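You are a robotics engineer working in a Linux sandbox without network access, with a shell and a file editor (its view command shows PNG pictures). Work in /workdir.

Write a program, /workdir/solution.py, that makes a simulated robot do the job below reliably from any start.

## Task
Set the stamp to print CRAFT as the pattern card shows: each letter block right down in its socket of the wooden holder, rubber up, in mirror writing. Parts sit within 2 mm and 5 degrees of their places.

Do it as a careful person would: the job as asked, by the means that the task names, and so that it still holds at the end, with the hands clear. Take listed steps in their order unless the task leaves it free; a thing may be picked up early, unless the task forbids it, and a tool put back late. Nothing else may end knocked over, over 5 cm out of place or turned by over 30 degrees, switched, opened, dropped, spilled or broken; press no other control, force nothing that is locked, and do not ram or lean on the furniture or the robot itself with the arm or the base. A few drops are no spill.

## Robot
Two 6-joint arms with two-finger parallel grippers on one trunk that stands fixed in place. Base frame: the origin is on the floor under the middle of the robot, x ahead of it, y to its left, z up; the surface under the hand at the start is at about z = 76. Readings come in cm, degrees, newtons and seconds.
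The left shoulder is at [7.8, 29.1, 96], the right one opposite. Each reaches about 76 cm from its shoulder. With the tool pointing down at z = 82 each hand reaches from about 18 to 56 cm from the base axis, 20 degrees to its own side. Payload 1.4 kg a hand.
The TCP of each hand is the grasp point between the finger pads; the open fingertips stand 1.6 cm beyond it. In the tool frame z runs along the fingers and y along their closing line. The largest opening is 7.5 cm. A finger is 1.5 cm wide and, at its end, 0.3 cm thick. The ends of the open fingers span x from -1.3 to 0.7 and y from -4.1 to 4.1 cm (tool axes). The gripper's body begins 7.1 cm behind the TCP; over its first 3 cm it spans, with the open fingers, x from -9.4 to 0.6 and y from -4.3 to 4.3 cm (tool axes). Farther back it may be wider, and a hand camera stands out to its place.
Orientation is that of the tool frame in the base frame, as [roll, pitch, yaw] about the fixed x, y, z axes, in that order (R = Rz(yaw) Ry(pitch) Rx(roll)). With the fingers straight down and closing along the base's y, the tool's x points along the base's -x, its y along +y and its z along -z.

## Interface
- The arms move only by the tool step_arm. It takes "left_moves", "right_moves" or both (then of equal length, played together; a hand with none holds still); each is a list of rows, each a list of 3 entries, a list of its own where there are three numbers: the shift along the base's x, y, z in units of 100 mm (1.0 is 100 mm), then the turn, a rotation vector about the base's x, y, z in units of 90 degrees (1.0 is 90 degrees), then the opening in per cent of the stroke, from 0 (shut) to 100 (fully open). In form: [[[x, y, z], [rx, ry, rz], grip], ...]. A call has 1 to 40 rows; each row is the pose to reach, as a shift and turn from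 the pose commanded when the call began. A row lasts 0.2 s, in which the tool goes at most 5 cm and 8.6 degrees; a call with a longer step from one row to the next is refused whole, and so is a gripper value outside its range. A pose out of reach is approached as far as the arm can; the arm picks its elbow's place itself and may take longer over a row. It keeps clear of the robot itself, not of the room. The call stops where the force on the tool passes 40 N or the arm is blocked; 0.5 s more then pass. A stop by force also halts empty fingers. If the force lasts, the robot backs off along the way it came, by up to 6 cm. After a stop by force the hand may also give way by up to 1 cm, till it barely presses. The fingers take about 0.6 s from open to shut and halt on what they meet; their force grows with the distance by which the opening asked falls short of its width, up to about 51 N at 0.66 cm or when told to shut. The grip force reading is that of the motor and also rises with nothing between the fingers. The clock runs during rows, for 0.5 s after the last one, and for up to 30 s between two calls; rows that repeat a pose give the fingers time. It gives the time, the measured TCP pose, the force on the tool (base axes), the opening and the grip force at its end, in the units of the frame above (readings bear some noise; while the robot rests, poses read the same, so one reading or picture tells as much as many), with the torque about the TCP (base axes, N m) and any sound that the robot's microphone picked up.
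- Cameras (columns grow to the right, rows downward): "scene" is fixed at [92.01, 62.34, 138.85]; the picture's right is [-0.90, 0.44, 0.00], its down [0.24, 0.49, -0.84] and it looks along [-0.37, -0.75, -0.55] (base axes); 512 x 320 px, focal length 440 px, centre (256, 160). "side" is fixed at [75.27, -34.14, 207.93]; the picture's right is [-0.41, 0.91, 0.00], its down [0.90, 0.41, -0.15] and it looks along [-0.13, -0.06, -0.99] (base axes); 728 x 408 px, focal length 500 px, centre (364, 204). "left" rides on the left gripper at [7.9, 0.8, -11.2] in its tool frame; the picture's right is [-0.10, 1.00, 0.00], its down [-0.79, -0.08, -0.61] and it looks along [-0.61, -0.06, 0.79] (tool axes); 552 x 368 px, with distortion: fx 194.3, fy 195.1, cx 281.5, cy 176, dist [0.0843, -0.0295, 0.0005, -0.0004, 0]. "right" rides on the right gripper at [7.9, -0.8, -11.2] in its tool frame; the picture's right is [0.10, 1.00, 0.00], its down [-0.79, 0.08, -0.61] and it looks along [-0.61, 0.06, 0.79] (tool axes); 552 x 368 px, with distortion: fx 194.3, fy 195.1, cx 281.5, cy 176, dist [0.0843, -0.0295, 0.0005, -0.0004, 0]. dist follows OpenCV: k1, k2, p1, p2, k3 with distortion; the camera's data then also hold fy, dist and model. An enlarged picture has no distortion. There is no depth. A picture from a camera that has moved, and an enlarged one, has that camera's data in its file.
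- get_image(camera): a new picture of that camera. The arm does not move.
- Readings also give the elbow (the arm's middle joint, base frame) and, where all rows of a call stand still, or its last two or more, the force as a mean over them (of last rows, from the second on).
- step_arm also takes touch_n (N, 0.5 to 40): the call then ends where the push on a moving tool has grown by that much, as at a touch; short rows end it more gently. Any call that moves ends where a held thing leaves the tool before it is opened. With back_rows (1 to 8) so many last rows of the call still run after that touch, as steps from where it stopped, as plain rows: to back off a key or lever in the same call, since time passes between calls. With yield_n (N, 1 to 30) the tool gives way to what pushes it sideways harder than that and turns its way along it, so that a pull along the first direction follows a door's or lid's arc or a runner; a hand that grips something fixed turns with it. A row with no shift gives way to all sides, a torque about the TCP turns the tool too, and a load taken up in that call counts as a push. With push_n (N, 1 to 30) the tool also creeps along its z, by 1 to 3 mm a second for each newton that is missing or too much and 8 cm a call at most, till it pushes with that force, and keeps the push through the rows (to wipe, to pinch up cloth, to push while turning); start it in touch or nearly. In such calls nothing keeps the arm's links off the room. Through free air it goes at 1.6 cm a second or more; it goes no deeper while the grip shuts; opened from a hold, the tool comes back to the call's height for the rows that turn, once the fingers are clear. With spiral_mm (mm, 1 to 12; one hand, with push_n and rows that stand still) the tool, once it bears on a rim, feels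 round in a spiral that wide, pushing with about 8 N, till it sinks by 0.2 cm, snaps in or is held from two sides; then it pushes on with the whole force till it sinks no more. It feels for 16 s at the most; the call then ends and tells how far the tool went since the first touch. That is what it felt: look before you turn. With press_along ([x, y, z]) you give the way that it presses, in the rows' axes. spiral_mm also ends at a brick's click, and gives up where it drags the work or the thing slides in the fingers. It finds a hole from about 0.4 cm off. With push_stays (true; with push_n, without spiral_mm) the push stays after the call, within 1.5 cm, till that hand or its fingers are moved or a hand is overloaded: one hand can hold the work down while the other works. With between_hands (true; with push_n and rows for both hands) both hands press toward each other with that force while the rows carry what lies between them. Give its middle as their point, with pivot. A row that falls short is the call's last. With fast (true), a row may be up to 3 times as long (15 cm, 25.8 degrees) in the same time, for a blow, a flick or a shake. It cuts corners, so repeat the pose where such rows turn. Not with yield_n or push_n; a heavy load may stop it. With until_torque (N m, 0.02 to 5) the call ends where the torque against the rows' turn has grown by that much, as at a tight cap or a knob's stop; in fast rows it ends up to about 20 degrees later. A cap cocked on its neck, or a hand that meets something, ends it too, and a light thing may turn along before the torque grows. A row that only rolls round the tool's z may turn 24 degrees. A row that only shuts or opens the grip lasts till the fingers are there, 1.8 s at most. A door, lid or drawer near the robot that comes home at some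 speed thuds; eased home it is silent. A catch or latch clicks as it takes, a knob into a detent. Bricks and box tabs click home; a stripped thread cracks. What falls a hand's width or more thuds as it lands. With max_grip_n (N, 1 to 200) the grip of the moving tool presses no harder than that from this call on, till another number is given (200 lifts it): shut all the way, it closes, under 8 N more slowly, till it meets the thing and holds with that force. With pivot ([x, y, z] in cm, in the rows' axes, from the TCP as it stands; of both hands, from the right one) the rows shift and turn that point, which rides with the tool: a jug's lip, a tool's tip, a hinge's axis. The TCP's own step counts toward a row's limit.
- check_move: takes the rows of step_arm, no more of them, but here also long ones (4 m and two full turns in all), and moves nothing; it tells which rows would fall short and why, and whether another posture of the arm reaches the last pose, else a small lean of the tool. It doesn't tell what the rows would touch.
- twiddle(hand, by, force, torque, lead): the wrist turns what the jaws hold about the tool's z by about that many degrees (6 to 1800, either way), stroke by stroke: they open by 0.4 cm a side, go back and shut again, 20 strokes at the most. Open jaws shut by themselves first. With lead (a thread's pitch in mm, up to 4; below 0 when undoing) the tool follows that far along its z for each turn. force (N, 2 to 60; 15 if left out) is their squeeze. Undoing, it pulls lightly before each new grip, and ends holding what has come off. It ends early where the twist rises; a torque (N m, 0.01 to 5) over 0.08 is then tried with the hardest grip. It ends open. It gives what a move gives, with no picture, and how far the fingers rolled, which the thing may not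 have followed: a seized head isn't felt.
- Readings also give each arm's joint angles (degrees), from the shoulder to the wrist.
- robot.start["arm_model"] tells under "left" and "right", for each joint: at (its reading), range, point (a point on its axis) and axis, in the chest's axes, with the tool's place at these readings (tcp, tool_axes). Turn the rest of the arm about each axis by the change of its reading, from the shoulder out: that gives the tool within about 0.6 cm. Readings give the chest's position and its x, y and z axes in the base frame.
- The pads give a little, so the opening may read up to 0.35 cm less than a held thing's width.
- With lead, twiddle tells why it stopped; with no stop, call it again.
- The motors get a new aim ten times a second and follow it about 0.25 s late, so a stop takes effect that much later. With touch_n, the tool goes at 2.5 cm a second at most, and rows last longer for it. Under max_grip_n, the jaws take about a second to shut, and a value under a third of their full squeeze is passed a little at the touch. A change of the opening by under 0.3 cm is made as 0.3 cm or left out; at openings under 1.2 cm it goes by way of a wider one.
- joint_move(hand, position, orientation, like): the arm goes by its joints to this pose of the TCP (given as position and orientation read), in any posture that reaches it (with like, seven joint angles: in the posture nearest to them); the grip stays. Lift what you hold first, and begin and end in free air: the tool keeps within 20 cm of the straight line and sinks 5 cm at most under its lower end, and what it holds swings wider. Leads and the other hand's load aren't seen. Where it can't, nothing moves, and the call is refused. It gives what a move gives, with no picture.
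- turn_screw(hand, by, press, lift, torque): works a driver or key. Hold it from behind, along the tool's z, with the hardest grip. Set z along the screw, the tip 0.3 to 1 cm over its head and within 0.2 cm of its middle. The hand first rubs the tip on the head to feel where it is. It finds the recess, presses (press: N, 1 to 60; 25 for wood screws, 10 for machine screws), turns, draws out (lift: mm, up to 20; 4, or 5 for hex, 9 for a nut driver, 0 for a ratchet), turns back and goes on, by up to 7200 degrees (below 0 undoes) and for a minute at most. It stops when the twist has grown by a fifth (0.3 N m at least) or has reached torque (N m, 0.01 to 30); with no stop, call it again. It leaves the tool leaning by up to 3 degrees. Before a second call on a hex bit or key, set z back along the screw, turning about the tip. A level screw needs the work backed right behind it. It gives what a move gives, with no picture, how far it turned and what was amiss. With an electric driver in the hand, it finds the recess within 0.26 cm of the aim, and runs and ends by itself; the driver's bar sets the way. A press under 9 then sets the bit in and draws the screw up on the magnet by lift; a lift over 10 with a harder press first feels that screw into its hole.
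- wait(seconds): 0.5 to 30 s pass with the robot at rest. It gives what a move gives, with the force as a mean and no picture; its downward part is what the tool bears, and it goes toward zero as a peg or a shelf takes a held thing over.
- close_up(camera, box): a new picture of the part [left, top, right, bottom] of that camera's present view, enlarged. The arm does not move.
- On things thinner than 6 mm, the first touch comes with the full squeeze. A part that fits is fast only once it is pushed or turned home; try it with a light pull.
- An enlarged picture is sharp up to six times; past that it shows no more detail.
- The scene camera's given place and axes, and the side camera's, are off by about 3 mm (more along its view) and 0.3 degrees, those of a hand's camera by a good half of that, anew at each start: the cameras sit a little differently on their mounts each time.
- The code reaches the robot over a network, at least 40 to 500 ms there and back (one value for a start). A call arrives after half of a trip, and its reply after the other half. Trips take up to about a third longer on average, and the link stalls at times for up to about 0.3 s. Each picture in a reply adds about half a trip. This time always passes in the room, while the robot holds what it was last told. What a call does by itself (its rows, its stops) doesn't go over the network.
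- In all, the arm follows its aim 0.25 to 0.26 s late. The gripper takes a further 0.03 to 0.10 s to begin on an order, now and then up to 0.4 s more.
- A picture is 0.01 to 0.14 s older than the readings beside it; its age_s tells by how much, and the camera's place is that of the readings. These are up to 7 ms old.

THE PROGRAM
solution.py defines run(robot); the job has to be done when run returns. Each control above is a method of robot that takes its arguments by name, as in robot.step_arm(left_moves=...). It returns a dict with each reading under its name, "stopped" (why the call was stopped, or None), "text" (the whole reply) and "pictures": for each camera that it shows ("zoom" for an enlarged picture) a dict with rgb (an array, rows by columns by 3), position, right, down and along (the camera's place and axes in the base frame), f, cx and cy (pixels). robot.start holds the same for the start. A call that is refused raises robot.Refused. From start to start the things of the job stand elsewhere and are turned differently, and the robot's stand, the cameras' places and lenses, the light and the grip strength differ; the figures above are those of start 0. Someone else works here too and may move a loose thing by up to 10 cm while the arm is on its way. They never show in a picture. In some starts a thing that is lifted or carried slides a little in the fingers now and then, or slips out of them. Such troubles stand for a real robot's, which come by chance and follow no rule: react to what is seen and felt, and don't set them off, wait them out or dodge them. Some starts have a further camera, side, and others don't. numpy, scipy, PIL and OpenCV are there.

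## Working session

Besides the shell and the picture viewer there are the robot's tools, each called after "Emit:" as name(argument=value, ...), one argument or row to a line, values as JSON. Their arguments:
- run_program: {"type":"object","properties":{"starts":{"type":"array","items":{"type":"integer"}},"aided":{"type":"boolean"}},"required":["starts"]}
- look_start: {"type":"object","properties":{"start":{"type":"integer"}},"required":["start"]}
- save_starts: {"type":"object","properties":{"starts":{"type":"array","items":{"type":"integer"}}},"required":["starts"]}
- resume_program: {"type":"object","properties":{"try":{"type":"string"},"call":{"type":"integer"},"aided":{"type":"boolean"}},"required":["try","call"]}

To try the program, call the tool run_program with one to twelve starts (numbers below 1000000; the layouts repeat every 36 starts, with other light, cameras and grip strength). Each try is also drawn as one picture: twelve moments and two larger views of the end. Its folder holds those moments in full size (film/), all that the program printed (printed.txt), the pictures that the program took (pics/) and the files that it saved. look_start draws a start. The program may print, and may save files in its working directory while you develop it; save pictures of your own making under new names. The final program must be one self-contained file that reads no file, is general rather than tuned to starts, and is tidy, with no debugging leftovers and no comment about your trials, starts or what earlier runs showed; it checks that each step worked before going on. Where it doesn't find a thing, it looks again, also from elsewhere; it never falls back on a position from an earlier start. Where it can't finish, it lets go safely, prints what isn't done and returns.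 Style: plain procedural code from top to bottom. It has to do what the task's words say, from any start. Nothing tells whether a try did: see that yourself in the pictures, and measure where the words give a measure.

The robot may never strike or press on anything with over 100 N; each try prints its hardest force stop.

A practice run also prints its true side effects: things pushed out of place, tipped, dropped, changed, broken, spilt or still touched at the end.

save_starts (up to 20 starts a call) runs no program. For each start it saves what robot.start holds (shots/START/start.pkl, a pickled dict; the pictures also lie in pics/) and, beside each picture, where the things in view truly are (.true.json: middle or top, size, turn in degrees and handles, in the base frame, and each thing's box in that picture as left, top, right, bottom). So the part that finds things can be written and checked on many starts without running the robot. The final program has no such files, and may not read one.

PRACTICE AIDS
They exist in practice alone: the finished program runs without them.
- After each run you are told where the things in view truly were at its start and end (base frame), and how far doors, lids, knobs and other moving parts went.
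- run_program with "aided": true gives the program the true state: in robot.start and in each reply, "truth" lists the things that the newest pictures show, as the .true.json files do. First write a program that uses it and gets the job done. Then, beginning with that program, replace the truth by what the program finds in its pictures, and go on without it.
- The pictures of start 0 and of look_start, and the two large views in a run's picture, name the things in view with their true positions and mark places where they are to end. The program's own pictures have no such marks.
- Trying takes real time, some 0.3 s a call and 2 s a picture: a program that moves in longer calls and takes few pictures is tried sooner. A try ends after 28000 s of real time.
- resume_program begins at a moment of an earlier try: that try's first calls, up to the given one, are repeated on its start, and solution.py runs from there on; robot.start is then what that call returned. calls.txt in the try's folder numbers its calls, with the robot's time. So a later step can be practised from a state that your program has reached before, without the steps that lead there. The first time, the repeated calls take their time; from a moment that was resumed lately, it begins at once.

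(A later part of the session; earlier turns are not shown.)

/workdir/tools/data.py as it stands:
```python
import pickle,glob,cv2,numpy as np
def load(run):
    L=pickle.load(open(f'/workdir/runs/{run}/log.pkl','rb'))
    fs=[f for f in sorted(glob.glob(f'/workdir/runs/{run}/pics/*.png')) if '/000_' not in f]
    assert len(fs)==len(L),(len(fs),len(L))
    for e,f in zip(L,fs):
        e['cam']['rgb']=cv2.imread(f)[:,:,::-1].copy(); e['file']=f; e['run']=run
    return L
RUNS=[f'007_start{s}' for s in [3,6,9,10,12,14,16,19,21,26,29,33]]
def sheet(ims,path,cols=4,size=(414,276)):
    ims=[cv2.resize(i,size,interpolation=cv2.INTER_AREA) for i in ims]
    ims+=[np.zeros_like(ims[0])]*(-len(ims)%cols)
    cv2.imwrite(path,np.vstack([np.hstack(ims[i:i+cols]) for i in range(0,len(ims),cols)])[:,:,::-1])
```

```bash
cd /workdir && cat src/30_motion.py src/35_plan.py src/40_look.py
```

```text
# ---------------------------------------------------------------- moving an arm

class Trouble(Exception):
    """A step didn't work out."""


def camera_pose(picture):
    axes = np.column_stack([picture["right"], picture["down"], picture["along"]])
    return frame(Rotation.from_matrix(axes).as_matrix(), picture["position"])


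def make_arm(robot, hand):
    """An arm's state. Its true joint angles are the ones read plus the offsets."""
    picture = robot.start["pictures"][hand]
    arm = {"robot": robot, "hand": hand, "offsets": np.zeros(6), "bias": np.zeros(6), "held": None,
           "lens": picture, "table": table_colour(picture["rgb"])}
    take_readings(arm, robot.start)
    arm.update(command=arm["read"], grip=min(arm["opening"], STROKE), mount=inv(tool(arm)) @ camera_pose(picture))
    return arm


def take_readings(arm, reply):
    hand = arm["hand"]
    rotation = Rotation.from_euler("xyz", reply[hand + "_orientation"], degrees=True).as_matrix()
    arm.update(read=inverse(hand, frame(rotation, reply[hand + "_position"])), opening=reply[hand + "_opening"])


def joints(arm):
    return arm["read"] + arm["offsets"]


def aimed(arm):
    return arm["command"] + arm["offsets"] - arm["bias"]


def tool(arm):
    return forward(arm["hand"], joints(arm))


def send(arm, commands, grips):
    """Play joint commands and openings, one a row."""
    hand = arm["hand"]
    for first in range(0, len(commands), 40):
        part = slice(first, first + 40)
        steps = difference(forward(hand, commands[part]), forward(hand, arm["command"]))
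        rows = [[list(step[:3] / 10), list(step[3:] / 90), 100 * grip / STROKE] for step, grip in zip(steps, grips[part])]
        reply = arm["robot"].step_arm(**{hand + "_moves": rows})
        take_readings(arm, reply)
        arm["command"] = commands[part][-1]
        if "short" in reply["text"]: print("  TEXT", reply["text"][:300])  # DEBUG
        if reply["stopped"]:
            arm["command"] = arm["read"]
            raise Trouble("the %s arm was stopped: %s" % (hand, reply["stopped"]))


def play(arm, aims, pace=0.7):
    """Lead the joints through these aims, at that share of the greatest speed."""
    commands = [arm["command"]]
    for command in np.clip(np.array(aims) - arm["offsets"] + arm["bias"], JOINT_LOW, JOINT_HIGH):
        poses = forward(arm["hand"], np.linspace(commands[-1], command, 11))
        step = difference(poses[1:], poses[:-1])
        rows = 10 * max(norm(step[:, :3], axis=1).max() / 5, norm(step[:, 3:], axis=1).max() / 8.6,
                        abs(command - commands[-1]).max() / 86) / pace
        commands += list(np.linspace(commands[-1], command, int(rows) + 2)[1:])
    send(arm, np.array(commands[1:]), np.full(len(commands) - 1, arm["grip"]))


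def set_grip(arm, opening, rows=2):
    grips = np.linspace(arm["opening"], opening, rows + 1)[1:]
    arm["grip"] = opening
    send(arm, np.tile(arm["command"], (rows + 1, 1)), np.clip(np.append(grips, opening), 0, STROKE))


def drive(arm, goal, pace=0.25, which=ALL_JOINTS):
    """Move some joints straight to a goal, aiming ahead by what friction holds each one back."""
    start = joints(arm)
    lead = FRICTION * np.clip((goal - start) / 0.4, -1, 1)
    play(arm, np.where(which, [start + 0.8 * lead] + [goal + lead] * 4, aimed(arm)), pace)


def relax(arm):
    """Aim where the arm is, so that it neither presses nor creeps."""
    play(arm, [joints(arm)])


def reach(arm, pose, tolerance=np.inf):
    """Take the tool a short way to a pose, and correct it until it is that near."""
    for _ in range(4):
        drive(arm, inverse(arm["hand"], pose))
        if norm(tool(arm)[:3, 3] - pose[:3, 3]) < tolerance:
            break


def settle(arm, goal, which=ALL_JOINTS):
    """Bring some joints exactly to a goal, by a fading wobble that frees them from friction."""
    sizes = np.linspace(2.1, 0.7, 10) * (-1) ** np.arange(10)
    wobble = np.repeat(np.outer(sizes, [0.48, 1.2, -0.95, 0.66, 0.62, 0.58]), 2, 0)
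    play(arm, np.where(which, goal + np.vstack([wobble, np.zeros((2, 6))]), aimed(arm)), 0.98)
    arm["bias"] = arm["bias"] + 0.5 * which * np.clip(goal - joints(arm), -1.5, 1.5)


def above(pose, height=HOVER):
    """A pose of the tool raised by that much, and drawn back a little if it leans."""
    return shifted(pose, height * (Z - 0.3 * pose[..., :3, 2] * [1, 1, 0]))


# ---------------------------------------------------------------- keeping clear

def gripper_points():
    """Points on the hand in the tool frame, and the share of the opening by which each moves along y."""
    heights = np.append(np.linspace(1.6, -3.7, 9), -5.5)
    cuts = zip(heights, *(np.interp(-heights, -FINGER[:, 0], FINGER[:, k]) for k in (1, 2, 3)))
    finger = np.vstack([lattice(np.linspace(back, front, int(2.5 - back / 2)), [thick], [z]) for z, back, front, thick in cuts])
    housing = np.vstack([lattice(np.linspace(-10, 1, 5), np.linspace(-5, 5, 5), [-6.6]),
                         lattice((-10.5, -4.5, 1.5), (-5.8, 5.8), (-9, -12)), lattice([-10.5], [0], (-10, -14, -18)),
                         lattice((6, 10.2), (-3, 0, 3), (-9.3, -13))])
    return np.vstack([finger, finger * [1, -1, 1], housing]), np.repeat([0.5, -0.5, 0], [len(finger)] * 2 + [len(housing)])


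def obstacles(world, skip):
    """Boxes round the known things, each as its pose and its half sizes."""
    blocks = [pose for letter, pose in world["blocks"].items() if letter != skip]
    blocks += [world["holder"] @ socket(letter) for letter in world["seated"]]
    boxes = [(pose @ frame(place=0.14 * Z), BODY + 0.14 * Z) for pose in blocks]
    if world["holder"] is not None:
        boxes.append((shifted(world["holder"], -RIM / 2 * Z), [7.3, 2.2, RIM / 2]))
    if world["card"] is not None:
        boxes += [(shifted(world["card"], CARD[2] * (1 - share) / 2 * Z), CARD * [1, share + 0.25, (1 - share) / 2])
                  for share in (0, 0.25, 0.5, 0.75)]
    return boxes


def clearance(world, tools, openings, skip=None, held=None):
    """For each pose of the tool, how near the hand and what it holds come to the table or a thing."""
    points, slides = gripper_points()
    if held is not None:
        block = carry(held, lattice((-1, 0, 1), (-1, 0, 1), (-1, 1)) * BODY)
        points, slides = np.vstack([points, block]), np.append(slides, np.zeros(len(block)))
    points = carry(tools, points + np.multiply.outer(np.multiply.outer(openings, slides), Y))
    gaps = points[..., 2] - TABLE + 0.3
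    for pose, half in obstacles(world, skip):
        near = (points[..., 2] < pose[2, 3] + max(half) + 3) & (abs(points[..., 0] - pose[0, 3]) < norm(half) + 3)
        outside = abs(carry(inv(pose), points[near])) - half
        gaps[near] = np.minimum(gaps[near], norm(np.maximum(outside, 0), axis=1) + np.minimum(outside.max(1), 0))
    return gaps.min(-1)


def tool_costs(world, arm, tools, openings, skip):
    """How awkward each pose of the tool is; infinite if it, or the way up from it, is barred."""
    shape, tools = tools.shape[:-2], tools.reshape(-1, 4, 4)
    lean = np.degrees(np.arccos(np.clip(-tools[:, 2, 2], -1, 1)))
    chosen = np.flatnonzero(lean < 62)
    angles = inverse(arm["hand"], np.array([tools[chosen], above(tools[chosen])]))
    room = np.minimum(leeway(angles), leeway(angles - arm["offsets"])).min(0)
    chosen, room = chosen[room > 2], room[room > 2]
    gap = clearance(world, tools[chosen], np.broadcast_to(openings, shape).ravel()[chosen], skip)
    costs = np.full(len(tools), np.inf)
    costs[chosen] = np.where(gap > 0, (lean[chosen] / 40) ** 2 + ramp(room, 14, 2) + 5 * ramp(gap, 1.1, 0) ** 2, np.inf)
    return costs.reshape(shape)


def travel(world, arm, goal):
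    """Take an arm to these joint angles, as high as is needed to pass over everything."""
    for other in world["arms"]:
        if other is not arm:
            park(world, other)
    start = joints(arm)
    letter, held = arm["held"] or (None, None)
    for rise in np.outer([0, 3, 6, 10, 15, 21, 28], SHOULDER):
        path = forward(arm["hand"], np.linspace(start - rise, goal - rise, 40))
        if clearance(world, path, arm["opening"], letter, held).min() > 2.5:
            break
    lead = FRICTION * np.clip((goal - start) / 0.4, -1, 1)
    if rise.any():
        lead[1] = FRICTION[1]
    play(arm, [start - rise, goal - rise] + [goal + lead] * 4)
    if abs(joints(arm) - goal).max() > 1.5: print("  TRAVEL", arm["hand"], goal.round(), joints(arm) - goal)  # DEBUG


def park(world, arm):
    """Put an arm up and out of the other one's way."""
    side = np.sign(BASES[arm["hand"]][1])
    goal = inverse(arm["hand"], pointing([25, 38 * side, 100], 20 * side, 5))
    if abs(goal - joints(arm)).max() > 10:
        travel({**world, "arms": []}, arm, goal)


# ---------------------------------------------------------------- planning grasps

def grasp_poses():
    """Poses of the tool in a block's frame: four ways to lay the jaws on its sides, every 10 degrees round."""
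    rotations = turn(Z, [0, 90, 180, 270])[:, None] @ DOWN @ turn(Y, np.arange(0, 360, 10))
    return frame(rotations, -rotations @ FINGERTIP)


def opening_for(tools, block):
    """The opening that leaves the fingers room on both sides of a block."""
    return 2 * abs(np.einsum("...i,...ij->...j", tools[..., :3, 1], block[..., :3, :3])) @ BODY + FINGER_ROOM


def free_spots(world, letter):
    """Some places on the bare table with much room round them, within reach."""
    room = cv2.distanceTransform(np.uint8(world["free"]), cv2.DIST_L2, 5).ravel() * CELL
    for pose, half in obstacles(world, letter):
        room = np.minimum(room, norm(np.maximum(abs(carry(inv(pose), CELLS)) - half, 0), axis=1))
    ranges = np.array([norm(CELLS[:, :2] - base[:2], axis=1) for base in BASES.values()])
    merit = np.minimum(room, 7) - 0.25 * np.maximum(ranges.max(0) - 42, 0)
    merit[(room < 3.2) | (ranges.min(0) < 24) | (ranges.min(0) > 52)] = -np.inf
    spots = []
    while len(spots) < 10 and merit.max() > -np.inf:
        spots.append(CELLS[merit.argmax()])
        merit[norm(CELLS - spots[-1], axis=1) < 6] = -np.inf
    return np.reshape(spots, (-1, 3))


def socket_costs(world, arm, letter, grasps):
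    """How awkward it is to set a block into its socket with each of these grasps."""
    tools = shifted(world["holder"] @ socket(letter) @ grasps, 1.5 * Z)
    square = (abs(grasps[..., 0, 1]) > 0.99) & (grasps[..., 2, 2] < -0.72) & (grasps[..., 1, 0] < 0)
    square &= carry(grasps, FINGERTIP[None])[..., 0, 2] > -0.4
    lean = np.degrees(np.arcsin(np.clip(grasps[..., 1, 2], -1, 1)))
    costs = tool_costs({**world, "seated": []}, arm, tools, 2 * BODY[0] - 0.6, letter)
    lowest = inverse(arm["hand"], shifted(tools, -2 * Z))
    costs += np.where(leeway(lowest - arm["offsets"]) > 2, 2.5 * ramp(lowest[..., 2], -25, -60), np.inf)
    return np.where(square, costs + ((lean - 5) / 14) ** 2, np.inf)


def make_plan(world, letter):
    """The cost of getting a block into its socket, from each grasp and from each rest on a free spot.

    Putting it down and taking it anew hands it to the other arm, turns it, or rolls it over.
    """
    grasps = grasp_poses()
    heights = np.outer(abs(RESTS[:, 2]) @ BODY + [0, 0, 0, 0, 0, LETTER_TOP - BODY[2]], Z)
    rests = frame(turn(Z, np.arange(0, 360, 20))[:, None] @ RESTS, free_spots(world, letter)[:, None, None] + heights)
    rests = rests.reshape(-1, 4, 4)
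    tools = rests[:, None, None] @ grasps
    steps = [tool_costs(world, arm, tools, opening_for(grasps, np.eye(4)), letter) for arm in world["arms"]]
    from_grasp = [socket_costs(world, arm, letter, grasps) for arm in world["arms"]]
    for _ in range(4):
        from_rest = REGRASP + np.min([(step + cost).min((1, 2)) for step, cost in zip(steps, from_grasp)], 0)
        for i, step in enumerate(steps):
            put = (step + from_rest[:, None, None]).min(0, initial=np.inf)
            tipped = [np.roll(put, tip // 10, 1) + tipping_cost(tip) for tip in TIPS]
            from_grasp[i] = np.min([from_grasp[i]] + tipped, 0)
    return {"from_grasp": from_grasp, "rests": rests, "from_rest": from_rest}


def tipping_cost(tip):
    return (tip / 17) ** 2


def choose_grasp(world, plan, letter):
    """The arm, the pose of its tool and the opening with which to take a block.

    A block that is hard to get at may be taken askew, or by the very tips of the fingers.
    """
    block = world["blocks"][letter]
    askew, tilt, short = lattice((0, -14, 14, -28, 28), (0, 3), (0, 0.5, 0.9)).T
    tools = frame(turn(Z, askew) @ block[:3, :3], block[:3, 3])[:, None, None] @ grasp_poses()
    tools = tools @ (frame(place=FINGERTIP) @ frame(turn(Y, -tilt), np.outer(short, -Z)) @ frame(place=-FINGERTIP))[:, None, None]
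    openings = opening_for(tools, block)
    costs = []
    for arm, onward in zip(world["arms"], plan["from_grasp"]):
        cost = tool_costs(world, arm, tools, openings, letter) + onward
        costs.append(cost + (1.5 * np.sqrt(abs(askew)) + tilt / 3 + 6 * short)[:, None, None]
                     + ramp(angle_between(tools, tool(arm)), 0, 25))
    best = np.unravel_index(np.argmin(costs), np.shape(costs))
    if np.isinf(np.min(costs)):
        raise Trouble("there is no way to take block " + letter)
    print("  grasp", letter, world["arms"][best[0]]["hand"], "askew/tilt/short", askew[best[1]], tilt[best[1]], short[best[1]], "k", best[2], "phi", best[3] * 10, "cost %.1f" % np.min(costs), inverse(world["arms"][best[0]]["hand"], tools[best[1:]]).round())  # DEBUG
    return world["arms"][best[0]], tools[best[1:]], openings[best[1:]]


def choose_rest(world, plan, arm):
    """The cost of the best way to put the held block down, and the pose of the tool for it."""
    letter, held = arm["held"]
    tools = plan["rests"][:, None] @ inv(held)
    pivot = frame(place=held[:3, 3])
    tools = tools @ pivot @ frame(turn(Y, TIPS)) @ inv(pivot)
    tools = shifted(tools, (TABLE - carry(tools @ held, BODY_CORNERS)[..., 2].min(-1))[..., None] * Z)
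    costs = tool_costs(world, arm, tools, arm["opening"] + FINGER_ROOM, letter)
    costs += plan["from_rest"][:, None] + tipping_cost(TIPS)
    best = np.unravel_index(costs.argmin(), costs.shape)
    print("  rest", plan["rests"][best[0]][:3, 3], "up", plan["rests"][best[0]][2, :3], "tip", TIPS[best[1]], "cost %.1f" % costs.min(), inverse(arm["hand"], tools[best]).round())  # DEBUG
    return costs[best], tools[best], plan["rests"][best[0]]


# ---------------------------------------------------------------- looking

def hand_solids(opening):
    """The hand as convex solids in the tool frame."""
    solids = [lattice((-9.4, 0.7), (-4.8, 4.8), (-5.9, -15))]
    for side in (-1, 1):
        cuts = [lattice((back, front), side * (opening / 2 + np.array([0, thick])), [z]) for z, back, front, thick in FINGER]
        solids += [np.vstack(pair) for pair in zip(cuts, cuts[1:])]
    return solids


def hide(view, solids, margin):
    """The view with what these solids cover, and that many cm round them, marked as hidden."""
    distance = norm(np.mean(solids[-1], 0) - view["camera"][:3, 3])
    return {**view, "hidden": view["hidden"] | cover(view, solids, int(margin * view["f"] / distance))}


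def look(arm, points=None):
    """A view from the hand's camera: all that it sees, or the part that shows these points."""
    lens, hand = arm["lens"], arm["hand"]
    middle = half = np.array(lens["rgb"].shape[1::-1]) / 2
    if points is not None:
        local = carry(inv(tool(arm) @ arm["mount"]), points)
        flat = local[:, :2] / np.maximum(local[:, 2:], 1)
        spread = np.polyval([lens["dist"][1], lens["dist"][0], 1], np.minimum((flat ** 2).sum(1, keepdims=True), 2))
        pixels = [lens["cx"], lens["cy"]] + lens["f"] * spread * flat
        part = half * np.clip((np.ptp(pixels, axis=0) / half).max() / 2, 1 / 6, 1)
        middle, half = np.clip((pixels.min(0) + pixels.max(0)) / 2, part, 2 * half - part), part
    box = [int(round(edge)) for edge in np.concatenate([middle - half, middle + half])]
    picture = arm["robot"].close_up(camera=hand, box=box)["pictures"]["zoom"]
    arm["read"] = inverse(hand, camera_pose(picture) @ inv(arm["mount"]))
    view = make_view(picture, tool(arm) @ arm["mount"], arm["table"])
    solids = hand_solids(arm["opening"]) + ([carry(arm["held"][1], BODY_CORNERS * [1, 1, 1.15])] if arm["held"] else [])
    return hide(view, [carry(tool(arm), solid) for solid in solids], 0.3)


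def around(place, radius):
    return place + radius * np.vstack([np.eye(3), -np.eye(3)])


def view_from(world, arm, place, rotations, distance):
    """Bring the camera to about that distance from a place, with the tool in the handiest of these rotations."""
    further = np.arange(0, 45, 4)
    targets = arm["mount"][:3, 3] + np.outer(distance + further, turn(Y, -18) @ Z)
    tools = frame(rotations[:, None], place - (rotations[:, None] @ targets[..., None])[..., 0])
    costs = tool_costs(world, arm, tools, arm["opening"], None) + further / 8
    costs[clearance(world, tools, arm["opening"]) < 2.5] = np.inf
    if np.isinf(costs.min()):
        return False
    travel(world, arm, inverse(arm["hand"], tools[np.unravel_index(costs.argmin(), costs.shape)]))
    return True


def rolled(arm, place, roll):
    """Rotations of the tool that lean more and more from the arm's base toward a place, rolled by that angle."""
    heading = np.degrees(np.arctan2(*(place - BASES[arm["hand"]])[1::-1]))
    return turn(Z, heading) @ turn(Y, -np.arange(0, 55, 6)) @ turn(Z, roll) @ DOWN


def see_holder(world, arm, anywhere):
    """Find the holder from where the arm is, near its known place or anywhere. Returns the view of it, or None."""
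    rough = world["holder"]
    if anywhere:
        view = look(arm)
        guesses = holder_guesses(view)
        if len(guesses) == 0:
            return None
        rough = search(holder_score(view, world["seated"]), guesses, [0.4, 0.4, 0.3, 0, 0, 3], 10)[0]
    view = look(arm, carry(rough, corners(8.5, 3.2, -2.5, 2)))
    pose = fit_holder(view, np.tile(rough, (8, 1, 1)), world["seated"])
    print("  holder", None if pose is None else difference(pose, frame(turn(Z, -90))))  # DEBUG
    if pose is None:
        return None
    world["holder"] = pose
    return view


def card_face(world):
    return carry(world["card"], np.vstack([corners(CARD[0], CARD[1], 0, 0), corners(CARD[0], 0, 0, CARD[2])]))


def in_front(world, view, place):
    """The corners of those parts of the stamp that may stand between the camera and a place."""
    solids = []
    for pose, half in obstacles({**world, "blocks": {}, "card": None}, None):
        spot, eye = carry(inv(pose), np.array([place, view["camera"][:3, 3]]))
        side = (abs(spot) - half).argmax()
        if abs(spot[side]) > half[side] > np.sign(spot[side]) * eye[side]:
            solids.append(carry(pose, corners(half[0], half[1], -half[2], half[2])))
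    return solids


def see_block(world, arm, letter, place):
    """The fit of a letter's block from a close look at a place, or None."""
    view = look(arm, around(place, 4.5))
    view["hidden"] |= cover(view, in_front(world, view, place), 2)
    if world["card"] is not None:
        view = hide(view, [card_face(world)], 1.0)
    fit = find_block(view, letter, world["blocks"].get(letter))
    print("  saw", letter, place, fit and "%s up %s " % (fit["pose"][:3, 3], fit["pose"][2, :3]) + " ".join("%s %.2f" % item for item in list(fit.items())[1:]))  # DEBUG
    if fit is None or abs(fit["pose"][2, 3] - TABLE - 3) > 3.5 or (letter in SPARE_LETTERS and fit["match"] < READABLE):
        return None
    return {**fit, "pose": levelled(view, letter, fit["pose"])}


def bare(view):
    """Mask of the bare table."""
    return (view["saturation"] < 0.17) & (view["value"] > 0.12) & (view["hidden"] == 0)


def scan(world, arm, letters):
    """Look over all that the arm's camera sees for the card, the bare table and these blocks.

    Returns for each letter the fits that may be its block.
    """
    view = look(arm)
    if world["card"] is None:
        world["card"] = find_card(view)
    if world["card"] is not None:
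        view = hide(view, [card_face(world)], 1.0)
    world["free"] |= sample(bare(view), project(view, CELLS.reshape(GRID + (3,)))) > 0.5
    fits = {letter: [] for letter in letters}
    for letter in letters:
        for middle in patches(view, letter)[:6]:
            fit = see_block(world, arm, letter, on_level(view, middle, TABLE + 1.8))
            fits[letter] += [fit] if fit else []
            if fit and fit["match"] > READABLE:
                break
    return fits


def lookouts(arm):
    """Joint angles from which an arm sees its half of the table, the most telling first."""
    side = np.sign(BASES[arm["hand"]][1])
    places = [(33, 13, 110, -10, 20), (30, 12, 100, -10, 0), (30, 26, 105, 5, 10), (38, 2, 104, -35, 15)]
    return [inverse(arm["hand"], pointing([x, side * y, z], side * heading, lean)) for x, y, z, heading, lean in places]


def calibrate(world, arm):
    """Find the offsets of an arm's joint readings from three views of the holder."""
    hand, known = arm["hand"], world["holder"]
    for goal in lookouts(arm):
        travel(world, arm, goal)
        if not see_holder(world, arm, True):
            continue
        sights = [(arm["read"], inv(tool(arm)) @ world["holder"])]
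        for roll in (40, -40, 0):
            place = world["holder"][:3, 3]
            if view_from(world, arm, place, rolled(arm, place, roll), 25) and see_holder(world, arm, True):
                sights.append((arm["read"], inv(tool(arm)) @ world["holder"]))
        readings, seen = (np.array(column) for column in zip(*sights))
        spread = np.outer(norm(seen[:, :3, 3], axis=1) + 15, [1, 1, 1.7, 0, 0, 0]) / 200 + [0, 0, 0, 1.2, 1.2, 0.5]

        def holder_at(values):
            return frame(turn(Z, values[8]), [values[6], values[7], TABLE + RIM])

        def errors(values):
            misfit = difference(forward(hand, readings + values[:6]) @ seen, holder_at(values)) / spread
            tie = [] if known is None else np.tanh(difference(holder_at(values), known) / 0.6)
            return np.concatenate([misfit.ravel(), values[:6] / ENCODER_ERROR, tie])

        first = difference(world["holder"], np.eye(4))
        result = least_squares(errors, np.concatenate([arm["offsets"], first[[0, 1, 5]]]))
        print(" calibrated", hand, len(sights), result.x, abs(result.fun).max())  # DEBUG
        if len(sights) >= 3 and abs(result.fun).max() < 5:
            arm["offsets"], world["holder"] = result.x[:6], holder_at(result.x)
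            return
    raise Trouble("the holder can't be made out")


def survey(world, wanted):
    """Look for blocks from one lookout after the other, till each of them is recognised."""
    fits = {letter: [] for letter in wanted}
    world["blocks"] = {letter: pose for letter, pose in world["blocks"].items() if letter not in wanted}
    for number, arm in itertools.product(range(4), world["arms"]):
        unsure = [letter for letter in wanted if not any(fit["match"] > READABLE for fit in fits[letter])]
        if (unsure or world["card"] is None) and (number < 2 or not all(fits.values())):
            travel(world, arm, lookouts(arm)[number])
            for letter, more in scan(world, arm, unsure).items():
                fits[letter] += more
                if fits[letter]:
                    world["blocks"][letter] = max(fits[letter], key=lambda fit: fit["match"] + fit["share"])["pose"]
```

```bash
cd /workdir && cat src/50_handle.py src/60_main.py; cat dev/log.py tools/build.py
```

```text
# ---------------------------------------------------------------- taking and putting down

def fit_held(view, letter, held, mount):
    """The fit of a block between the jaws, with its pose in the tool frame, or None."""
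    view = {**view, "camera": mount}
    guesses = frame(turn(Y, np.arange(-30, 31, 10))[:, None] @ held[:3, :3], held[:3, 3] + lattice((-1, 0, 1), [0], (-1, 0, 1)) / 2)
    fit = fit_block(view, letter, guesses.reshape(-1, 4, 4), held)
    pose = squared(fit["pose"], Y)
    pose, share = fit_outline(view, pose, block_parts(view, letter, pose), [1, 1, 1, 0.4, 10, 0.4], 4)
    print("  held", letter, difference(pose, held), "free", difference(fit["pose"], pose), "share %.2f" % share, " ".join("%s %.2f" % item for item in list(fit.items())[1:]))  # DEBUG
    return {**fit, "pose": pose} if share > 0.2 and fit["score"] > 2 else None


def see_held(arm, covers=()):
    """Check that the block is still between the jaws, and see how it sits there. Returns its fit, or None."""
    letter, held = arm["held"]
    if arm["opening"] < EMPTY:
        raise Trouble("block %s is not in the fingers" % letter)
    view = look(arm, around((tool(arm) @ held)[:3, 3], 3.5))
    fit = fit_held({**view, "hidden": cover(view, covers, 3)}, letter, held, arm["mount"])
    if fit and (not covers or (abs(difference(fit["pose"], held)) > [0.2, 0.2, 0.2, 3, 3, 3]).any()):
        arm["held"] = letter, fit["pose"]
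    return fit


def refresh(world, arm, letter):
    """Look closely at a block and at what stands next to it. Returns its fit, or None if it isn't there."""
    place = world["blocks"][letter][:3, 3]
    if norm(np.maximum(abs(carry(inv(world["holder"]), place[None])[0, :2]) - [7, 2], 0)) < 8:
        see_holder(world, arm, False)
    for other, pose in world["blocks"].items():
        fit = other != letter and norm(pose[:3, 3] - place) < 9 and see_block(world, arm, other, pose[:3, 3])
        if fit and fit["match"] > READABLE:
            world["blocks"][other] = fit["pose"]
    fit = see_block(world, arm, letter, place)
    if fit:
        world["blocks"][letter] = fit["pose"]
    return fit


def pick(world, plan, letter):
    """Take a block and lift it. Returns the arm that holds it."""
    hovering = None
    for _ in range(6):
        arm, grasp, opening = choose_grasp(world, plan, letter)
        if arm is hovering and (abs(difference(above(grasp), tool(arm))) < [1.2, 1.2, 1.2, 9, 9, 9]).all():
            break
        travel(world, arm, inverse(arm["hand"], above(grasp)))
        set_grip(arm, opening)
        hovering = arm
        if not refresh(world, arm, letter):
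            raise Trouble("block %s is not where it was" % letter)
    else:
        raise Trouble("block %s can't be made out" % letter)
    if abs(opening - arm["grip"]) > 0.3:
        set_grip(arm, opening)
    for height, onward in ((2.8, 2.8), (0.3, 0)):
        reach(arm, above(grasp, height), 0.3)
        relax(arm)
        block = world["blocks"][letter]
        fit = see_block(world, arm, letter, block[:3, 3])
        shift = fit["pose"][:3, 3] - block[:3, 3] if fit else np.zeros(3)
        if norm(shift) > 2:
            raise Trouble("block %s is not between the fingers" % letter)
        grasp, world["blocks"][letter] = shifted(grasp, shift), shifted(block, shift)
        if norm(difference(above(grasp, onward), tool(arm))[:3]) > 0.2 + onward / 10:
            reach(arm, above(grasp, onward), 0.2)
            relax(arm)
        print("  at grasp", difference(tool(arm), above(grasp, onward)), "seen shift", shift)  # DEBUG
    held = squared(inv(tool(arm)) @ world["blocks"][letter], Y)
    arm["held"] = letter, shifted(held, -held[1, 3] * Y)
    set_grip(arm, EMPTY, 5)
    set_grip(arm, 0)
    print("  opening", arm["opening"], difference(tool(arm), grasp))  # DEBUG
    reach(arm, above(tool(arm)))
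    return arm


def release(arm, opening):
    """Take the strain off the arm, open the jaws and draw them up."""
    relax(arm)
    pose = tool(arm)
    set_grip(arm, opening, 4)
    arm["held"] = None
    reach(arm, above(pose))


def is_bare(world, arm, place):
    """Look whether the table is still bare round a place, and keep it in mind if it isn't."""
    view = look(arm, around(place, 4.5))
    near = norm(CELLS[:, :2] - place[:2], axis=1) < 2.6
    taken = sample(~bare(view) & (view["hidden"] == 0), project(view, CELLS[near])).mean()
    print("  taken %.2f" % taken)  # DEBUG
    if taken > 0.15:
        world["free"] &= ~near.reshape(GRID)
    return taken <= 0.15


def put_down(world, plan, arm):
    """Put the held block down on the table, so that it can be taken in a better way."""
    letter = arm["held"][0]
    for _ in range(6):
        cost, pose, rest = choose_rest(world, plan, arm)
        if np.isinf(cost):
            raise Trouble("there is no room to put block %s down" % letter)
        if (abs(difference(above(pose), tool(arm))) < [1.5, 1.5, 1.5, 12, 12, 12]).all():
            break
        travel(world, arm, inverse(arm["hand"], above(pose)))
        see_held(arm)
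    if not is_bare(world, arm, rest[:3, 3]):
        raise Trouble("something lies where block %s was to be put down" % letter)
    reach(arm, above(pose, 0.8), 0.3)
    for depth in (0.3, 0.7, 1.1, 1.5):
        drive(arm, inverse(arm["hand"], shifted(pose, -depth * Z)), 0.15)
        print("  down", depth, difference(tool(arm), pose))  # DEBUG
        if tool(arm)[2, 3] > pose[2, 3] - depth + 0.45:
            break
    world["blocks"][letter] = rest
    release(arm, arm["opening"] + FINGER_ROOM)
    refresh(world, arm, letter)


# ---------------------------------------------------------------- setting a block into its socket

def see_fit(world, arm, anywhere=False):
    """Look at the holder and the held block. Returns the block's shift and turn from its seat."""
    if not see_holder(world, arm, anywhere) and (anywhere or not see_holder(world, arm, True)):
        raise Trouble("the holder can't be seen")
    fit = see_held(arm, [carry(world["holder"], FRONT_WALL)])
    letter, held = arm["held"]
    error = difference(inv(world["holder"]) @ tool(arm) @ held, socket(letter))
    if not fit or norm(error[3:]) > 45:
        raise Trouble("block %s has slid in the fingers" % letter)
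    print("  fit", error, "opening", arm["opening"])  # DEBUG
    return error


def over_socket(world, arm, height):
    """The pose of the tool that holds the block's foot that high over the rim of its socket."""
    letter, held = arm["held"]
    return world["holder"] @ shifted(socket(letter), (SOCKET_DEPTH + height) * Z) @ inv(held)


def landing(world, arm, angles):
    """Where the block's foot meets the rim, and how it is turned, if only the shoulder moves on from these angles."""
    letter, held = arm["held"]
    path = inv(world["holder"]) @ forward(arm["hand"], angles + np.outer([0, 1], SHOULDER)) @ held
    start, end = difference(path @ frame(place=-BODY[2] * Z), shifted(socket(letter), (SOCKET_DEPTH - BODY[2]) * Z))
    return start + (end - start) * (start[2] + 0.05) / (start[2] - end[2])


def aim_at_socket(world, arm):
    """Turn the wrist until lowering the shoulder alone will take the block into its socket."""
    for _ in range(5):
        relax(arm)
        height = see_fit(world, arm)[2] - SOCKET_DEPTH
        miss = landing(world, arm, joints(arm))
        print("  landing", miss, "height %.2f" % height)  # DEBUG
        if norm(miss[:2]) < 0.07 and abs(miss[5]) < 1:
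            return
        if height < 0.35:
            lower(arm, height - 0.7)
        wrist = np.eye(6)[3:]
        step = least_squares(lambda step: landing(world, arm, joints(arm) + step @ wrist)[[0, 1, 5]], np.zeros(3)).x
        goal = joints(arm) + np.clip(step, -3, 3) @ wrist
        settle(arm, goal, WRIST_JOINTS)
        print("  settled", joints(arm) - goal, "step", step, "expect", landing(world, arm, joints(arm)))  # DEBUG


def lower(arm, depth):
    """Lower the tool by turning the shoulder alone, which leaves the other joints at rest."""
    slope = (forward(arm["hand"], joints(arm) + SHOULDER) - tool(arm))[2, 3]
    drive(arm, joints(arm) - SHOULDER * depth / slope, 0.1, SHOULDER)


def insert(world, arm):
    """Set the held block into its socket, as deep as the fingers fit beside its neighbour, and let go of it."""
    hand, letter = arm["hand"], arm["held"][0]
    for _ in range(3):
        travel(world, arm, inverse(hand, over_socket(world, arm, 5.5)))
        if norm(see_fit(world, arm, True)[:2]) < 2.5:
            break
    for _ in range(4):
        reach(arm, over_socket(world, arm, 2.6), 0.3)
        see_fit(world, arm)
        reach(arm, over_socket(world, arm, 0.8))
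        aim_at_socket(world, arm)
        height = (inv(world["holder"]) @ tool(arm) @ arm["held"][1])[2, 3] - BODY[2]
        lower(arm, height + 0.6)
        height = see_fit(world, arm)[2]
        if height > 0.7:
            drive(arm, inverse(hand, over_socket(world, arm, -1.2)), 0.1)
            height = see_fit(world, arm)[2]
        if height < 0.7:
            break
    else:
        raise Trouble("block %s doesn't go into its socket" % letter)
    release(arm, 2 * BODY[0] + 0.6)
    world["seated"].append(letter)
    del world["blocks"][letter]
    check_seats(world, arm)


# ---------------------------------------------------------------- checking the seats

def fit_seated(view, letter, holder):
    """How high a block stands in its socket; infinite if it isn't in it, the right way round."""
    seat = holder @ socket(letter)
    small = window(view, seat[:3, 3] + Z, 7.5)
    poses = seat @ frame(place=np.outer(np.arange(0, SOCKET_DEPTH, 0.1), Z))
    pose = max(poses, key=lambda pose: letter_match(small, letter, pose))
    pose, share = fit_outline(view, pose, [pad_part(view, np.eye(4))], [0.01, 0.01, 1, 0.3, 0.3, 1], 4)
    match, reverse = (letter_match(small, letter, twin) for twin in pose @ TWINS[:2])
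    print("  seated", letter, difference(inv(holder) @ pose, socket(letter)), "share %.2f match %.2f reverse %.2f" % (share, match, reverse))  # DEBUG
    return (inv(seat) @ pose)[2, 3] if match > max(reverse, READABLE) and share > 0.3 else np.inf


def see_seats(world, arm):
    """Look at the holder aslant from the front. Returns how high each letter's block stands in its socket."""
    rotations = turn(Z, [90, 70, 110]) @ turn(Y, [[-24], [-14], [-34]]) @ DOWN
    view_from(world, arm, world["holder"][:3, 3] + Z, world["holder"][:3, :3] @ rotations.reshape(-1, 3, 3), 19)
    view = see_holder(world, arm, False) or see_holder(world, arm, True)
    if not view:
        raise Trouble("the holder can't be seen")
    return {letter: fit_seated(view, letter, world["holder"]) for letter in WORD}


def press(world, arm, letter, height):
    """Press a block that stands that high down into its socket, with the tips of the shut fingers."""
    def touching():
        top = world["holder"] @ socket(letter) @ pointing((LETTER_TOP + height) * Z, 90, 5)
        return top @ frame(place=-FINGER[0, 0] * Z)

    travel(world, arm, inverse(arm["hand"], above(touching(), 3)))
    if see_holder(world, arm, False):
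        reach(arm, above(touching(), 0.6), 0.2)
        drive(arm, inverse(arm["hand"], shifted(touching(), -(height + 1.5) * Z)), 0.1)
        reach(arm, above(touching()))


def check_seats(world, arm):
    """See which blocks are in their sockets, and press down those that stand high."""
    set_grip(arm, 0)
    world["heights"] = see_seats(world, arm)
    for letter in WORD * 2:
        if RIGHT_DOWN < world["heights"][letter] < np.inf and not arm["held"]:
            print("Pressing block %s down." % letter)
            press(world, arm, letter, world["heights"][letter])
            world["heights"] = see_seats(world, arm)
    world["seated"] = [letter for letter in WORD if world["heights"][letter] < SOCKET_DEPTH / 2]
    world["blocks"] = {letter: pose for letter, pose in world["blocks"].items() if letter not in world["seated"]}


# ---------------------------------------------------------------- the job

def holding(world):
    return next((arm for arm in world["arms"] if arm["held"]), None)


def advance(world, letter):
    """Bring a block one step nearer: into its socket if the grasp allows it, else to a better rest."""
    if letter not in world["blocks"]:
        raise Trouble("block %s can't be found" % letter)
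    plan = make_plan(world, letter)
    arm = holding(world) or pick(world, plan, letter)
    fit = see_held(arm)
    cost = socket_costs(world, arm, letter, inv(arm["held"][1])[None])[0]
    if fit and fit["match"] > READABLE and cost < choose_rest(world, plan, arm)[0]:
        insert(world, arm)
    else:
        put_down(world, plan, arm)


def lift_hands(world):
    """Draw the hands up from whatever they are at, and shut the empty ones."""
    for arm in world["arms"]:
        reach(arm, above(tool(arm), np.clip(TABLE + 11 - tool(arm)[2, 3], 0, HOVER)))
        if arm["opening"] < EMPTY:
            arm["held"] = None
        set_grip(arm, 0)


def recover(world):
    """After a mishap, find out anew where the holder and the loose blocks are."""
    lift_hands(world)
    for number, arm in itertools.product(range(4), world["arms"]):
        travel(world, arm, lookouts(arm)[number])
        if see_holder(world, arm, True):
            break
    else:
        raise Trouble("the holder can't be found")
    check_seats(world, arm)
    in_hand = [arm["held"][0] for arm in world["arms"] if arm["held"]]
    survey(world, [letter for letter in WORD + SPARE_LETTERS if letter not in world["seated"] + in_hand])


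def set_letter(world, letter):
    """Work on a letter until it is seated, or has had its share of tries."""
    mishap = False
    for _ in range(10):
        try:
            if mishap:
                recover(world)
            if letter in world["seated"]:
                return
            advance(world, letter)
            mishap = False
        except Trouble as trouble:
            print("Looking again: %s." % trouble)
            mishap = True
    let_go(world)


def let_go(world):
    """Put down what a hand still holds."""
    lift_hands(world)
    arm = holding(world)
    if arm:
        put_down(world, make_plan(world, arm["held"][0]), arm)


def run(robot):
    world = {"arms": [make_arm(robot, hand) for hand in ("right", "left")], "holder": None, "card": None,
             "blocks": {}, "seated": [], "heights": dict.fromkeys(WORD, np.inf), "free": np.zeros(GRID, bool)}
    try:
        lift_hands(world)
        for arm in world["arms"]:
            calibrate(world, arm)
        survey(world, WORD + SPARE_LETTERS)
        for letter in WORD * 2:
            set_letter(world, letter)
        for arm in world["arms"]:
            park(world, arm)
    except (Trouble, robot.Refused) as trouble:
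        print("Stopped: %s." % trouble)
    missing = [letter for letter in WORD if world["heights"][letter] > RIGHT_DOWN]
    print("Not set: %s." % ", ".join(missing) if missing else "The stamp is set to print %s." % WORD)


# ---- development logging
import pickle
np.set_printoptions(precision=2, suppress=True, linewidth=170)
CALLS, COUNT = [], [0, 0]
class _Abort(BaseException): pass
_make_view = make_view
def make_view(picture, camera, table):
    view = _make_view(picture, camera, table)
    view["n"], view["table"] = COUNT[0], table
    COUNT[0] += 1
    if COUNT[0] > 380: raise _Abort("too many views")
    return view
def _slim(x):
    if isinstance(x, dict) and "hue" in x:
        return {"view": x.get("n"), "table": x.get("table"), "camera": x["camera"], "f": x["f"], "centre": x["centre"], "hidden": cv2.imencode(".png", x["hidden"])[1]}
    if isinstance(x, np.ndarray) and x.size > 4000: return x[::len(x) // 200]
    return x
def _logged(function):
    def wrapper(*args):
        result = function(*args)
        CALLS.append((function.__name__, [_slim(a) for a in args], result))
        return result
    return wrapper
for _name in ("fit_holder", "find_block", "find_card", "fit_held", "fit_seated"):
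    if _name in globals(): globals()[_name] = _logged(globals()[_name])
_print = print
_LOG = open("log.txt", "w")
def print(*args):
    _print("[%d]" % (COUNT[0] - 1), *args, file=_LOG, flush=True)
    if not str(args[0]).startswith(" "):
        _print("[%d]" % (COUNT[0] - 1), *args); COUNT[1] += 1
        if COUNT[1] > 4: raise _Abort("too many troubles")
_run = run
def run(robot):
    try: _run(robot)
    except _Abort as e: _print("ABORT", e)
    finally: pickle.dump(CALLS, open("calls.pkl", "wb"))
import sys,glob
parts=sorted(glob.glob('/workdir/src/*.py'))
if len(sys.argv)>1 and sys.argv[1].isdigit(): parts=[p for p in parts if int(p.split('/')[-1][:2])<=int(sys.argv[1])]; sys.argv.pop(1)
open('/workdir/solution.py','w').write(''.join(open(p).read() for p in parts+sys.argv[1:]).rstrip()+'\n')
```

```bash
cd /workdir && ls runs | tail -14; ls runs/016_start3 | head; grep -n -i "short" runs/016_start3/calls.txt | head -5 | cut -c1-900; head -5 runs/016_start3/calls.txt | cut -c1-400; grep -n "TEXT\|TRAVEL\|grasp " runs/016_start3/log.txt | head -30 | cut -c1-260
```

```text
014_start19
014_start7
015_start0
015_start10
015_start19
015_start7
016_start1
016_start12
016_start14
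016_start3
016_start31
016_start5
016_start6
016_start9
calls.pkl
calls.txt
film
film.png
log.txt
pics
printed.txt
solution.py
1 1.8 s step_arm
2 3.6 s step_arm
3 5.5 s step_arm
4 7.3 s step_arm
5 9.9 s step_arm
42:[42]   grasp C right askew/tilt/short 0.0 0.0 0.0 k 1 phi 0 cost 1.1 [ 35.  40.   6. -46.   0.  50.]
46:[44]   grasp C right askew/tilt/short 0.0 0.0 0.0 k 1 phi 0 cost 0.1 [ 36.  39.   6. -45.  -0.  50.]
48:[45]   at grasp [-0.03 -0.13 -0.18  0.05  0.34 -0.6 ] seen shift [-0.01 -0.03 -0.05]
50:[46]   at grasp [ 0.   -0.14 -0.02  0.16  0.15 -0.56] seen shift [ 0.03  0.07 -0.05]
84:[59]   grasp R right askew/tilt/short 0.0 3.0 0.0 k 1 phi 340 cost 3.8 [ 21.  72. -55. -37. -13. -32.]
86:[60]   grasp R right askew/tilt/short 0.0 3.0 0.0 k 1 phi 340 cost 2.7 [ 20.  69. -50. -38. -13. -33.]
88:[61]   at grasp [-0.26  0.13 -0.48 -0.26  0.52  0.09] seen shift [ 0.14 -0.15 -0.06]
90:[62]   at grasp [-0.    0.25  0.25  0.03 -0.35 -0.02] seen shift [ 0.07 -0.02 -0.02]
142:[81]   grasp A left askew/tilt/short 0.0 0.0 0.0 k 0 phi 130 cost 12.4 [ -14.   37.   30. -116.    2.    2.]
144:[82]   grasp A left askew/tilt/short 0.0 0.0 0.0 k 3 phi 250 cost 10.0 [ -7.  67. -48. -29.   1.  -1.]
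146:[83]   grasp A left askew/tilt/short 0.0 0.0 0.0 k 1 phi 90 cost 10.3 [-11.  67. -46. -21.  -0. -91.]
148:[84]   grasp A left askew/tilt/short 0.0 0.0 0.0 k 3 phi 90 cost 9.2 [-11.  66. -44. -22.  -0. -92.]
150:[85]   at grasp [-0.07  0.05 -0.23  0.12  0.17  0.09] seen shift [ 0.08  0.04 -0.1 ]
152:[86]   at grasp [-0.01  0.07  0.19  0.06 -0.1   0.09] seen shift [0.02 0.01 0.  ]
163:[90]   grasp A right askew/tilt/short 0.0 0.0 0.0 k 3 phi 40 cost 6.7 [ 63.  40.  13. -49. -50. -95.]
164:[90]   TEXT time: 367.9
174:[90]   TRAVEL right [ 65.  34.   9. -38. -50. -98.] [-3.16 -2.79  1.18  1.59  3.22  4.96]
176:[91]   grasp A right askew/tilt/short 0.0 0.0 0.0 k 3 phi 40 cost 5.9 [ 63.  40.  13. -49. -50. -95.]
177:[91]   TRAVEL right [ 65.  34.   9. -38. -50. -98.] [-3.61 -2.8   1.38  1.06  2.68  4.56]
179:[92]   grasp A right askew/tilt/short 0.0 0.0 0.0 k 3 phi 40 cost 5.9 [ 63.  40.  13. -49. -50. -95.]
180:[92]   TRAVEL right [ 65.  34.   9. -38. -50. -98.] [-3.69 -2.73  0.74  1.21  2.81  4.59]
182:[93]   grasp A right askew/tilt/short 0.0 0.0 0.0 k 3 phi 40 cost 5.9 [ 63.  40.  13. -50. -50. -95.]
183:[93]   TRAVEL right [ 65.  35.   9. -38. -50. -98.] [-3.78 -2.66  0.61  0.97  2.7   4.33]
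185:[94]   grasp A right askew/tilt/short 0.0 0.0 0.0 k 3 phi 40 cost 5.9 [ 63.  40.  14. -51. -50. -93.]
186:[94]   TRAVEL right [ 65.  34.  10. -40. -50. -96.] [-3.61 -2.08  1.18  1.32  2.58  4.36]
188:[95]   grasp A right askew/tilt/short 0.0 0.0 0.0 k 3 phi 40 cost 5.9 [ 63.  40.  13. -49. -50. -95.]
189:[95]   TRAVEL right [ 65.  34.   9. -38. -50. -98.] [-3.56 -2.56  0.96  1.56  2.68  4.31]
192:[96]   TEXT time: 402.6
202:[96]   TRAVEL right [ 33.   9. -23.  -4.  -8. -22.] [ 1.3   6.91 -0.43  1.35 -7.08 -7.96]
205:[98]   TEXT time: 406.7
```

```bash
cd /workdir && cat tools/lg; cat tools/ed.py; cat tools/replay.py; cat tools/show.py; cat tools/t_hold.py; cat tools/t_pad.py; grep -c TEXT runs/01[56]*/log.txt; grep TRAVEL runs/01[56]*/log.txt | grep -v start3/ | cut -c1-200 | head -30
```

```text
#!/bin/bash
# lg run from to [exclude-pattern]
awk -v a=$2 -v b=$3 '{n=substr($1,2)+0; if(n>=a&&n<=b){$1=$1;print}}' /workdir/runs/$1/log.txt | grep -vE "holder share${4:+|$4}" | sed -E 's/ merit [-0-9.]+//; s/askew.tilt.short //; s/ free \[[^]]*\]//' | cut -c1-150
def sub(path, old, new):
    path='/workdir/'+path
    s=open(path).read(); assert s.count(old)==1,(path,old,s.count(old)); open(path,'w').write(s.replace(old,new))
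def between(path, a, b, new):
    path='/workdir/'+path
    s=open(path).read(); i=s.index(a); j=s.index(b,i+1) if b else len(s); open(path,'w').write(s[:i]+new+s[j:])
import sys,glob,pickle,time; sys.path.insert(0,'/workdir/tools')
from data import sheet
for f in sorted(glob.glob('/workdir/src/*.py')): exec(open(f).read())
np.set_printoptions(precision=2,suppress=True,linewidth=170)
import functools
@functools.lru_cache
def files(run): return sorted(glob.glob(f'/workdir/runs/{run}/pics/*_zoom.png'),key=lambda p:int(p.split('/')[-1].split('_')[0]))
def thaw(run,v):
    rgb=cv2.imread(files(run)[v['view']])[:,:,::-1]
    w=make_view({'rgb':rgb,'f':v['f'],'cx':v['centre'][0]+.5,'cy':v['centre'][1]+.5},v['camera'],v['table']); w['hidden']=cv2.imdecode(v['hidden'],0); w['n']=v['view']; return w
def calls(run,names=None,ns=None):
    for name,args,res in pickle.load(open(f'/workdir/runs/{run}/calls.pkl','rb')):
        if (names is None or name in names) and (ns is None or args[0]['view'] in ns): yield name,[thaw(run,args[0])]+args[1:],res
def draw(view,pose,solids,k=1,colour=(0,255,255),im=None):
    if im is None:
        im=cv2.resize((np.clip(view['rgb'],0,1)*255).astype(np.uint8),None,fx=k,fy=k,interpolation=cv2.INTER_CUBIC)
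        im[cv2.Canny(cv2.resize(view['hidden'],None,fx=k,fy=k)*255,1,2)>0]=(0,255,0); cv2.putText(im,str(view.get('n')),(5,30*k),0,k,(255,255,255),2*k)
    if pose is not None:
        for s in solids:
            p=(project(view,carry(pose,s))+.5)*k-.5
            cv2.polylines(im,[cv2.convexHull(np.int32(p*16))],True,colour,1,cv2.LINE_AA,4)
    return im
BS=[BODY_CORNERS,corners(PAD[0],PAD[1],PAD[2],PAD[2])]
def overlay(name,args,res,k=1):
    v=args[0]
    if name=='fit_holder': return draw(v,res,[WALLS,PLATE],k)
    if name=='find_card': return draw(v,res,[np.vstack([corners(10,4.8,0,0),corners(10,0,0,11.1)])],k)
    if isinstance(res,dict): res=res['pose']
    return draw(v,res if isinstance(res,np.ndarray) and res.shape==(4,4) else None,BS,k)
if __name__=='__main__':
    run=sys.argv[1]; ns=eval(sys.argv[2]) if len(sys.argv)>2 else None; cols=int(sys.argv[3]) if len(sys.argv)>3 else 4
    k=2 if cols<4 else 1
    ims=[overlay(*c,k) for c in calls(run,None,ns)]
    sheet(ims[:cols*6],'/workdir/out/a.png',cols,(1800//cols,1800//cols*372//552)); print(len(ims))
import sys; sys.path.insert(0,'/workdir/tools')
from replay import *
# show.py cols gain run:n,n,n run:n ...   raw pictures by view number
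cols=int(sys.argv[1]); gain=float(sys.argv[2]); ims=[]
for a in sys.argv[3:]:
    run,ns=a.split(':')
    for n in eval('['+ns+']'):
        im=cv2.imread(files(run)[n])[:,:,::-1]; im=np.uint8(255*(im/255.)**(1/gain)).copy(); cv2.putText(im,str(n),(5,25),0,.8,(255,255,255),2); ims.append(im)
w=min(1800//cols,740); sheet(ims,'/workdir/out/a.png',cols,(w,w*372//552))
import sys; sys.path.insert(0,'/workdir/tools')
from replay import *
def edge_im(view,pose,parts,k=2):
    im=cv2.resize((np.clip(view['rgb'],0,1)**.6*255).astype(np.uint8),None,fx=k,fy=k,interpolation=cv2.INTER_CUBIC)
    im[cv2.Canny(cv2.resize(view['hidden'],None,fx=k,fy=k)*255,1,2)>0]=(0,255,0); cv2.putText(im,str(view.get('n')),(5,30*k),0,k,(255,255,255),2*k)
    for points,radius,inside,covers in parts:
        places,pixels,normals=outline(view,carry(pose,points),radius)
        if len(places)==0: continue
        gap,found,seen=edge_offsets(view,inside,pixels,normals,3)
        seen&=sample(view["hidden"]|cover(view,[carry(pose,c) for c in covers],2),pixels)<.5
        for p,n,g,f,s in zip(pixels,normals,gap,found,seen):
            if s:
                cv2.circle(im,tuple(np.int32((p+.5)*k)),2,(0,255,255) if f and abs(g)<1 else (255,255,0) if f else (255,0,255),-1)
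                if f: cv2.line(im,tuple(np.int32((p+.5)*k)),tuple(np.int32((p+.5+4*g*n)*k)),(0,255,0),1)
    return im
if __name__=='__main__':
  ims=[]
  for a in sys.argv[2:]:
    run,ns=a.split(':')
    for name,args,res in calls(run,['fit_holder'],eval('['+ns+']')):
        seated=list(sys.argv[1]); v=args[0]; pose=fit_holder(v,args[1],seated)
        if pose is None: pose=args[1][0]
        ims.append(edge_im(v,pose,holder_parts(v,seated)))
  sheet(ims,'out/a.png',2,(900,606))
import sys; sys.path.insert(0,'/workdir/tools')
from replay import *
from t_hold import edge_im
def crop(im,view,place,k,half):
    c=np.int32(project(view,place[None])[0]*k); h=int(half*k*view['f']/norm(place-view['camera'][:3,3]))
    return cv2.copyMakeBorder(im,h,h,h,h,0)[c[1]:c[1]+2*h,c[0]:c[0]+2*h].copy()
if __name__=='__main__':
    ims=[]
    for run,n,l in (('016_start9',56,'C'),('016_start5',163,'F'),('015_start10',125,'A'),('016_start5',161,'R')):
        for name,args,res in calls(run,['fit_holder'],[n]):
            v=args[0]; ims.append(crop(edge_im(v,res,holder_parts(v,[l]),6),v,(res@socket(l))[:3,3]+Z,6,2.3))
    for run,n in (('016_start5',156),('016_start9',53)):
        for name,args,res in calls(run,['fit_held'],[n]):
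            v={**args[0],'camera':args[3]}; p=res['pose']; ims.append(crop(edge_im(v,p,block_parts(v,args[1],p),4),v,p[:3,3],4,2.5))
    sheet(ims,'out/a.png',3,(600,600))
runs/015_start0/log.txt:0
runs/015_start10/log.txt:0
runs/015_start19/log.txt:0
runs/015_start7/log.txt:0
runs/016_start1/log.txt:0
runs/016_start12/log.txt:0
runs/016_start14/log.txt:0
runs/016_start3/log.txt:13
runs/016_start31/log.txt:0
runs/016_start5/log.txt:0
runs/016_start6/log.txt:0
runs/016_start9/log.txt:0
runs/015_start0/log.txt:[127]   TRAVEL left [-36.  50. -36. -22.   5.  37.] [-0.18 -0.18  1.51 -0.7  -0.2  -0.6 ]
runs/015_start10/log.txt:[125]   TRAVEL right [ 50.  70. -67. -16. -15. -50.] [ 0.1  -1.2   2.24 -1.25 -0.    0.31]
runs/015_start10/log.txt:[141]   TRAVEL right [ 50.  69. -66. -16. -16. -50.] [ 0.05 -1.45  2.89 -2.19  0.13  0.27]
runs/015_start7/log.txt:[108]   TRAVEL left [-42.  62. -58. -16.  12.  42.] [-0.02 -0.77  2.02 -1.25 -0.27 -0.18]
runs/015_start7/log.txt:[129]   TRAVEL left [-38.  56. -45. -19.   5.  41.] [-0.26  1.93 -2.27  1.02  0.03  0.02]
runs/016_start1/log.txt:[15]   TRAVEL right [ 33.   9. -23.  -4.  -8. -22.] [-0.12  0.15  0.67 -3.13  0.14  0.18]
runs/016_start1/log.txt:[127]   TRAVEL right [ 40.  64. -52. -32. -22. -46.] [ 0.26  0.97 -2.16  0.9   0.14  0.15]
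runs/016_start5/log.txt:[186]   TRAVEL left [-33.   9. -23.  -4.   8.  22.] [ 0.27 -0.19  1.59 -1.03 -0.1  -0.28]
runs/016_start5/log.txt:[221]   TRAVEL left [-33.   9. -23.  -4.   8.  22.] [ 0.21 -0.03  1.58 -1.1  -0.15 -0.29]
runs/016_start5/log.txt:[230]   TRAVEL right [ 41.  37. -51.  -2.  -2.  -6.] [ 0.36 -0.51  1.4  -2.22 -0.12 -0.13]
```

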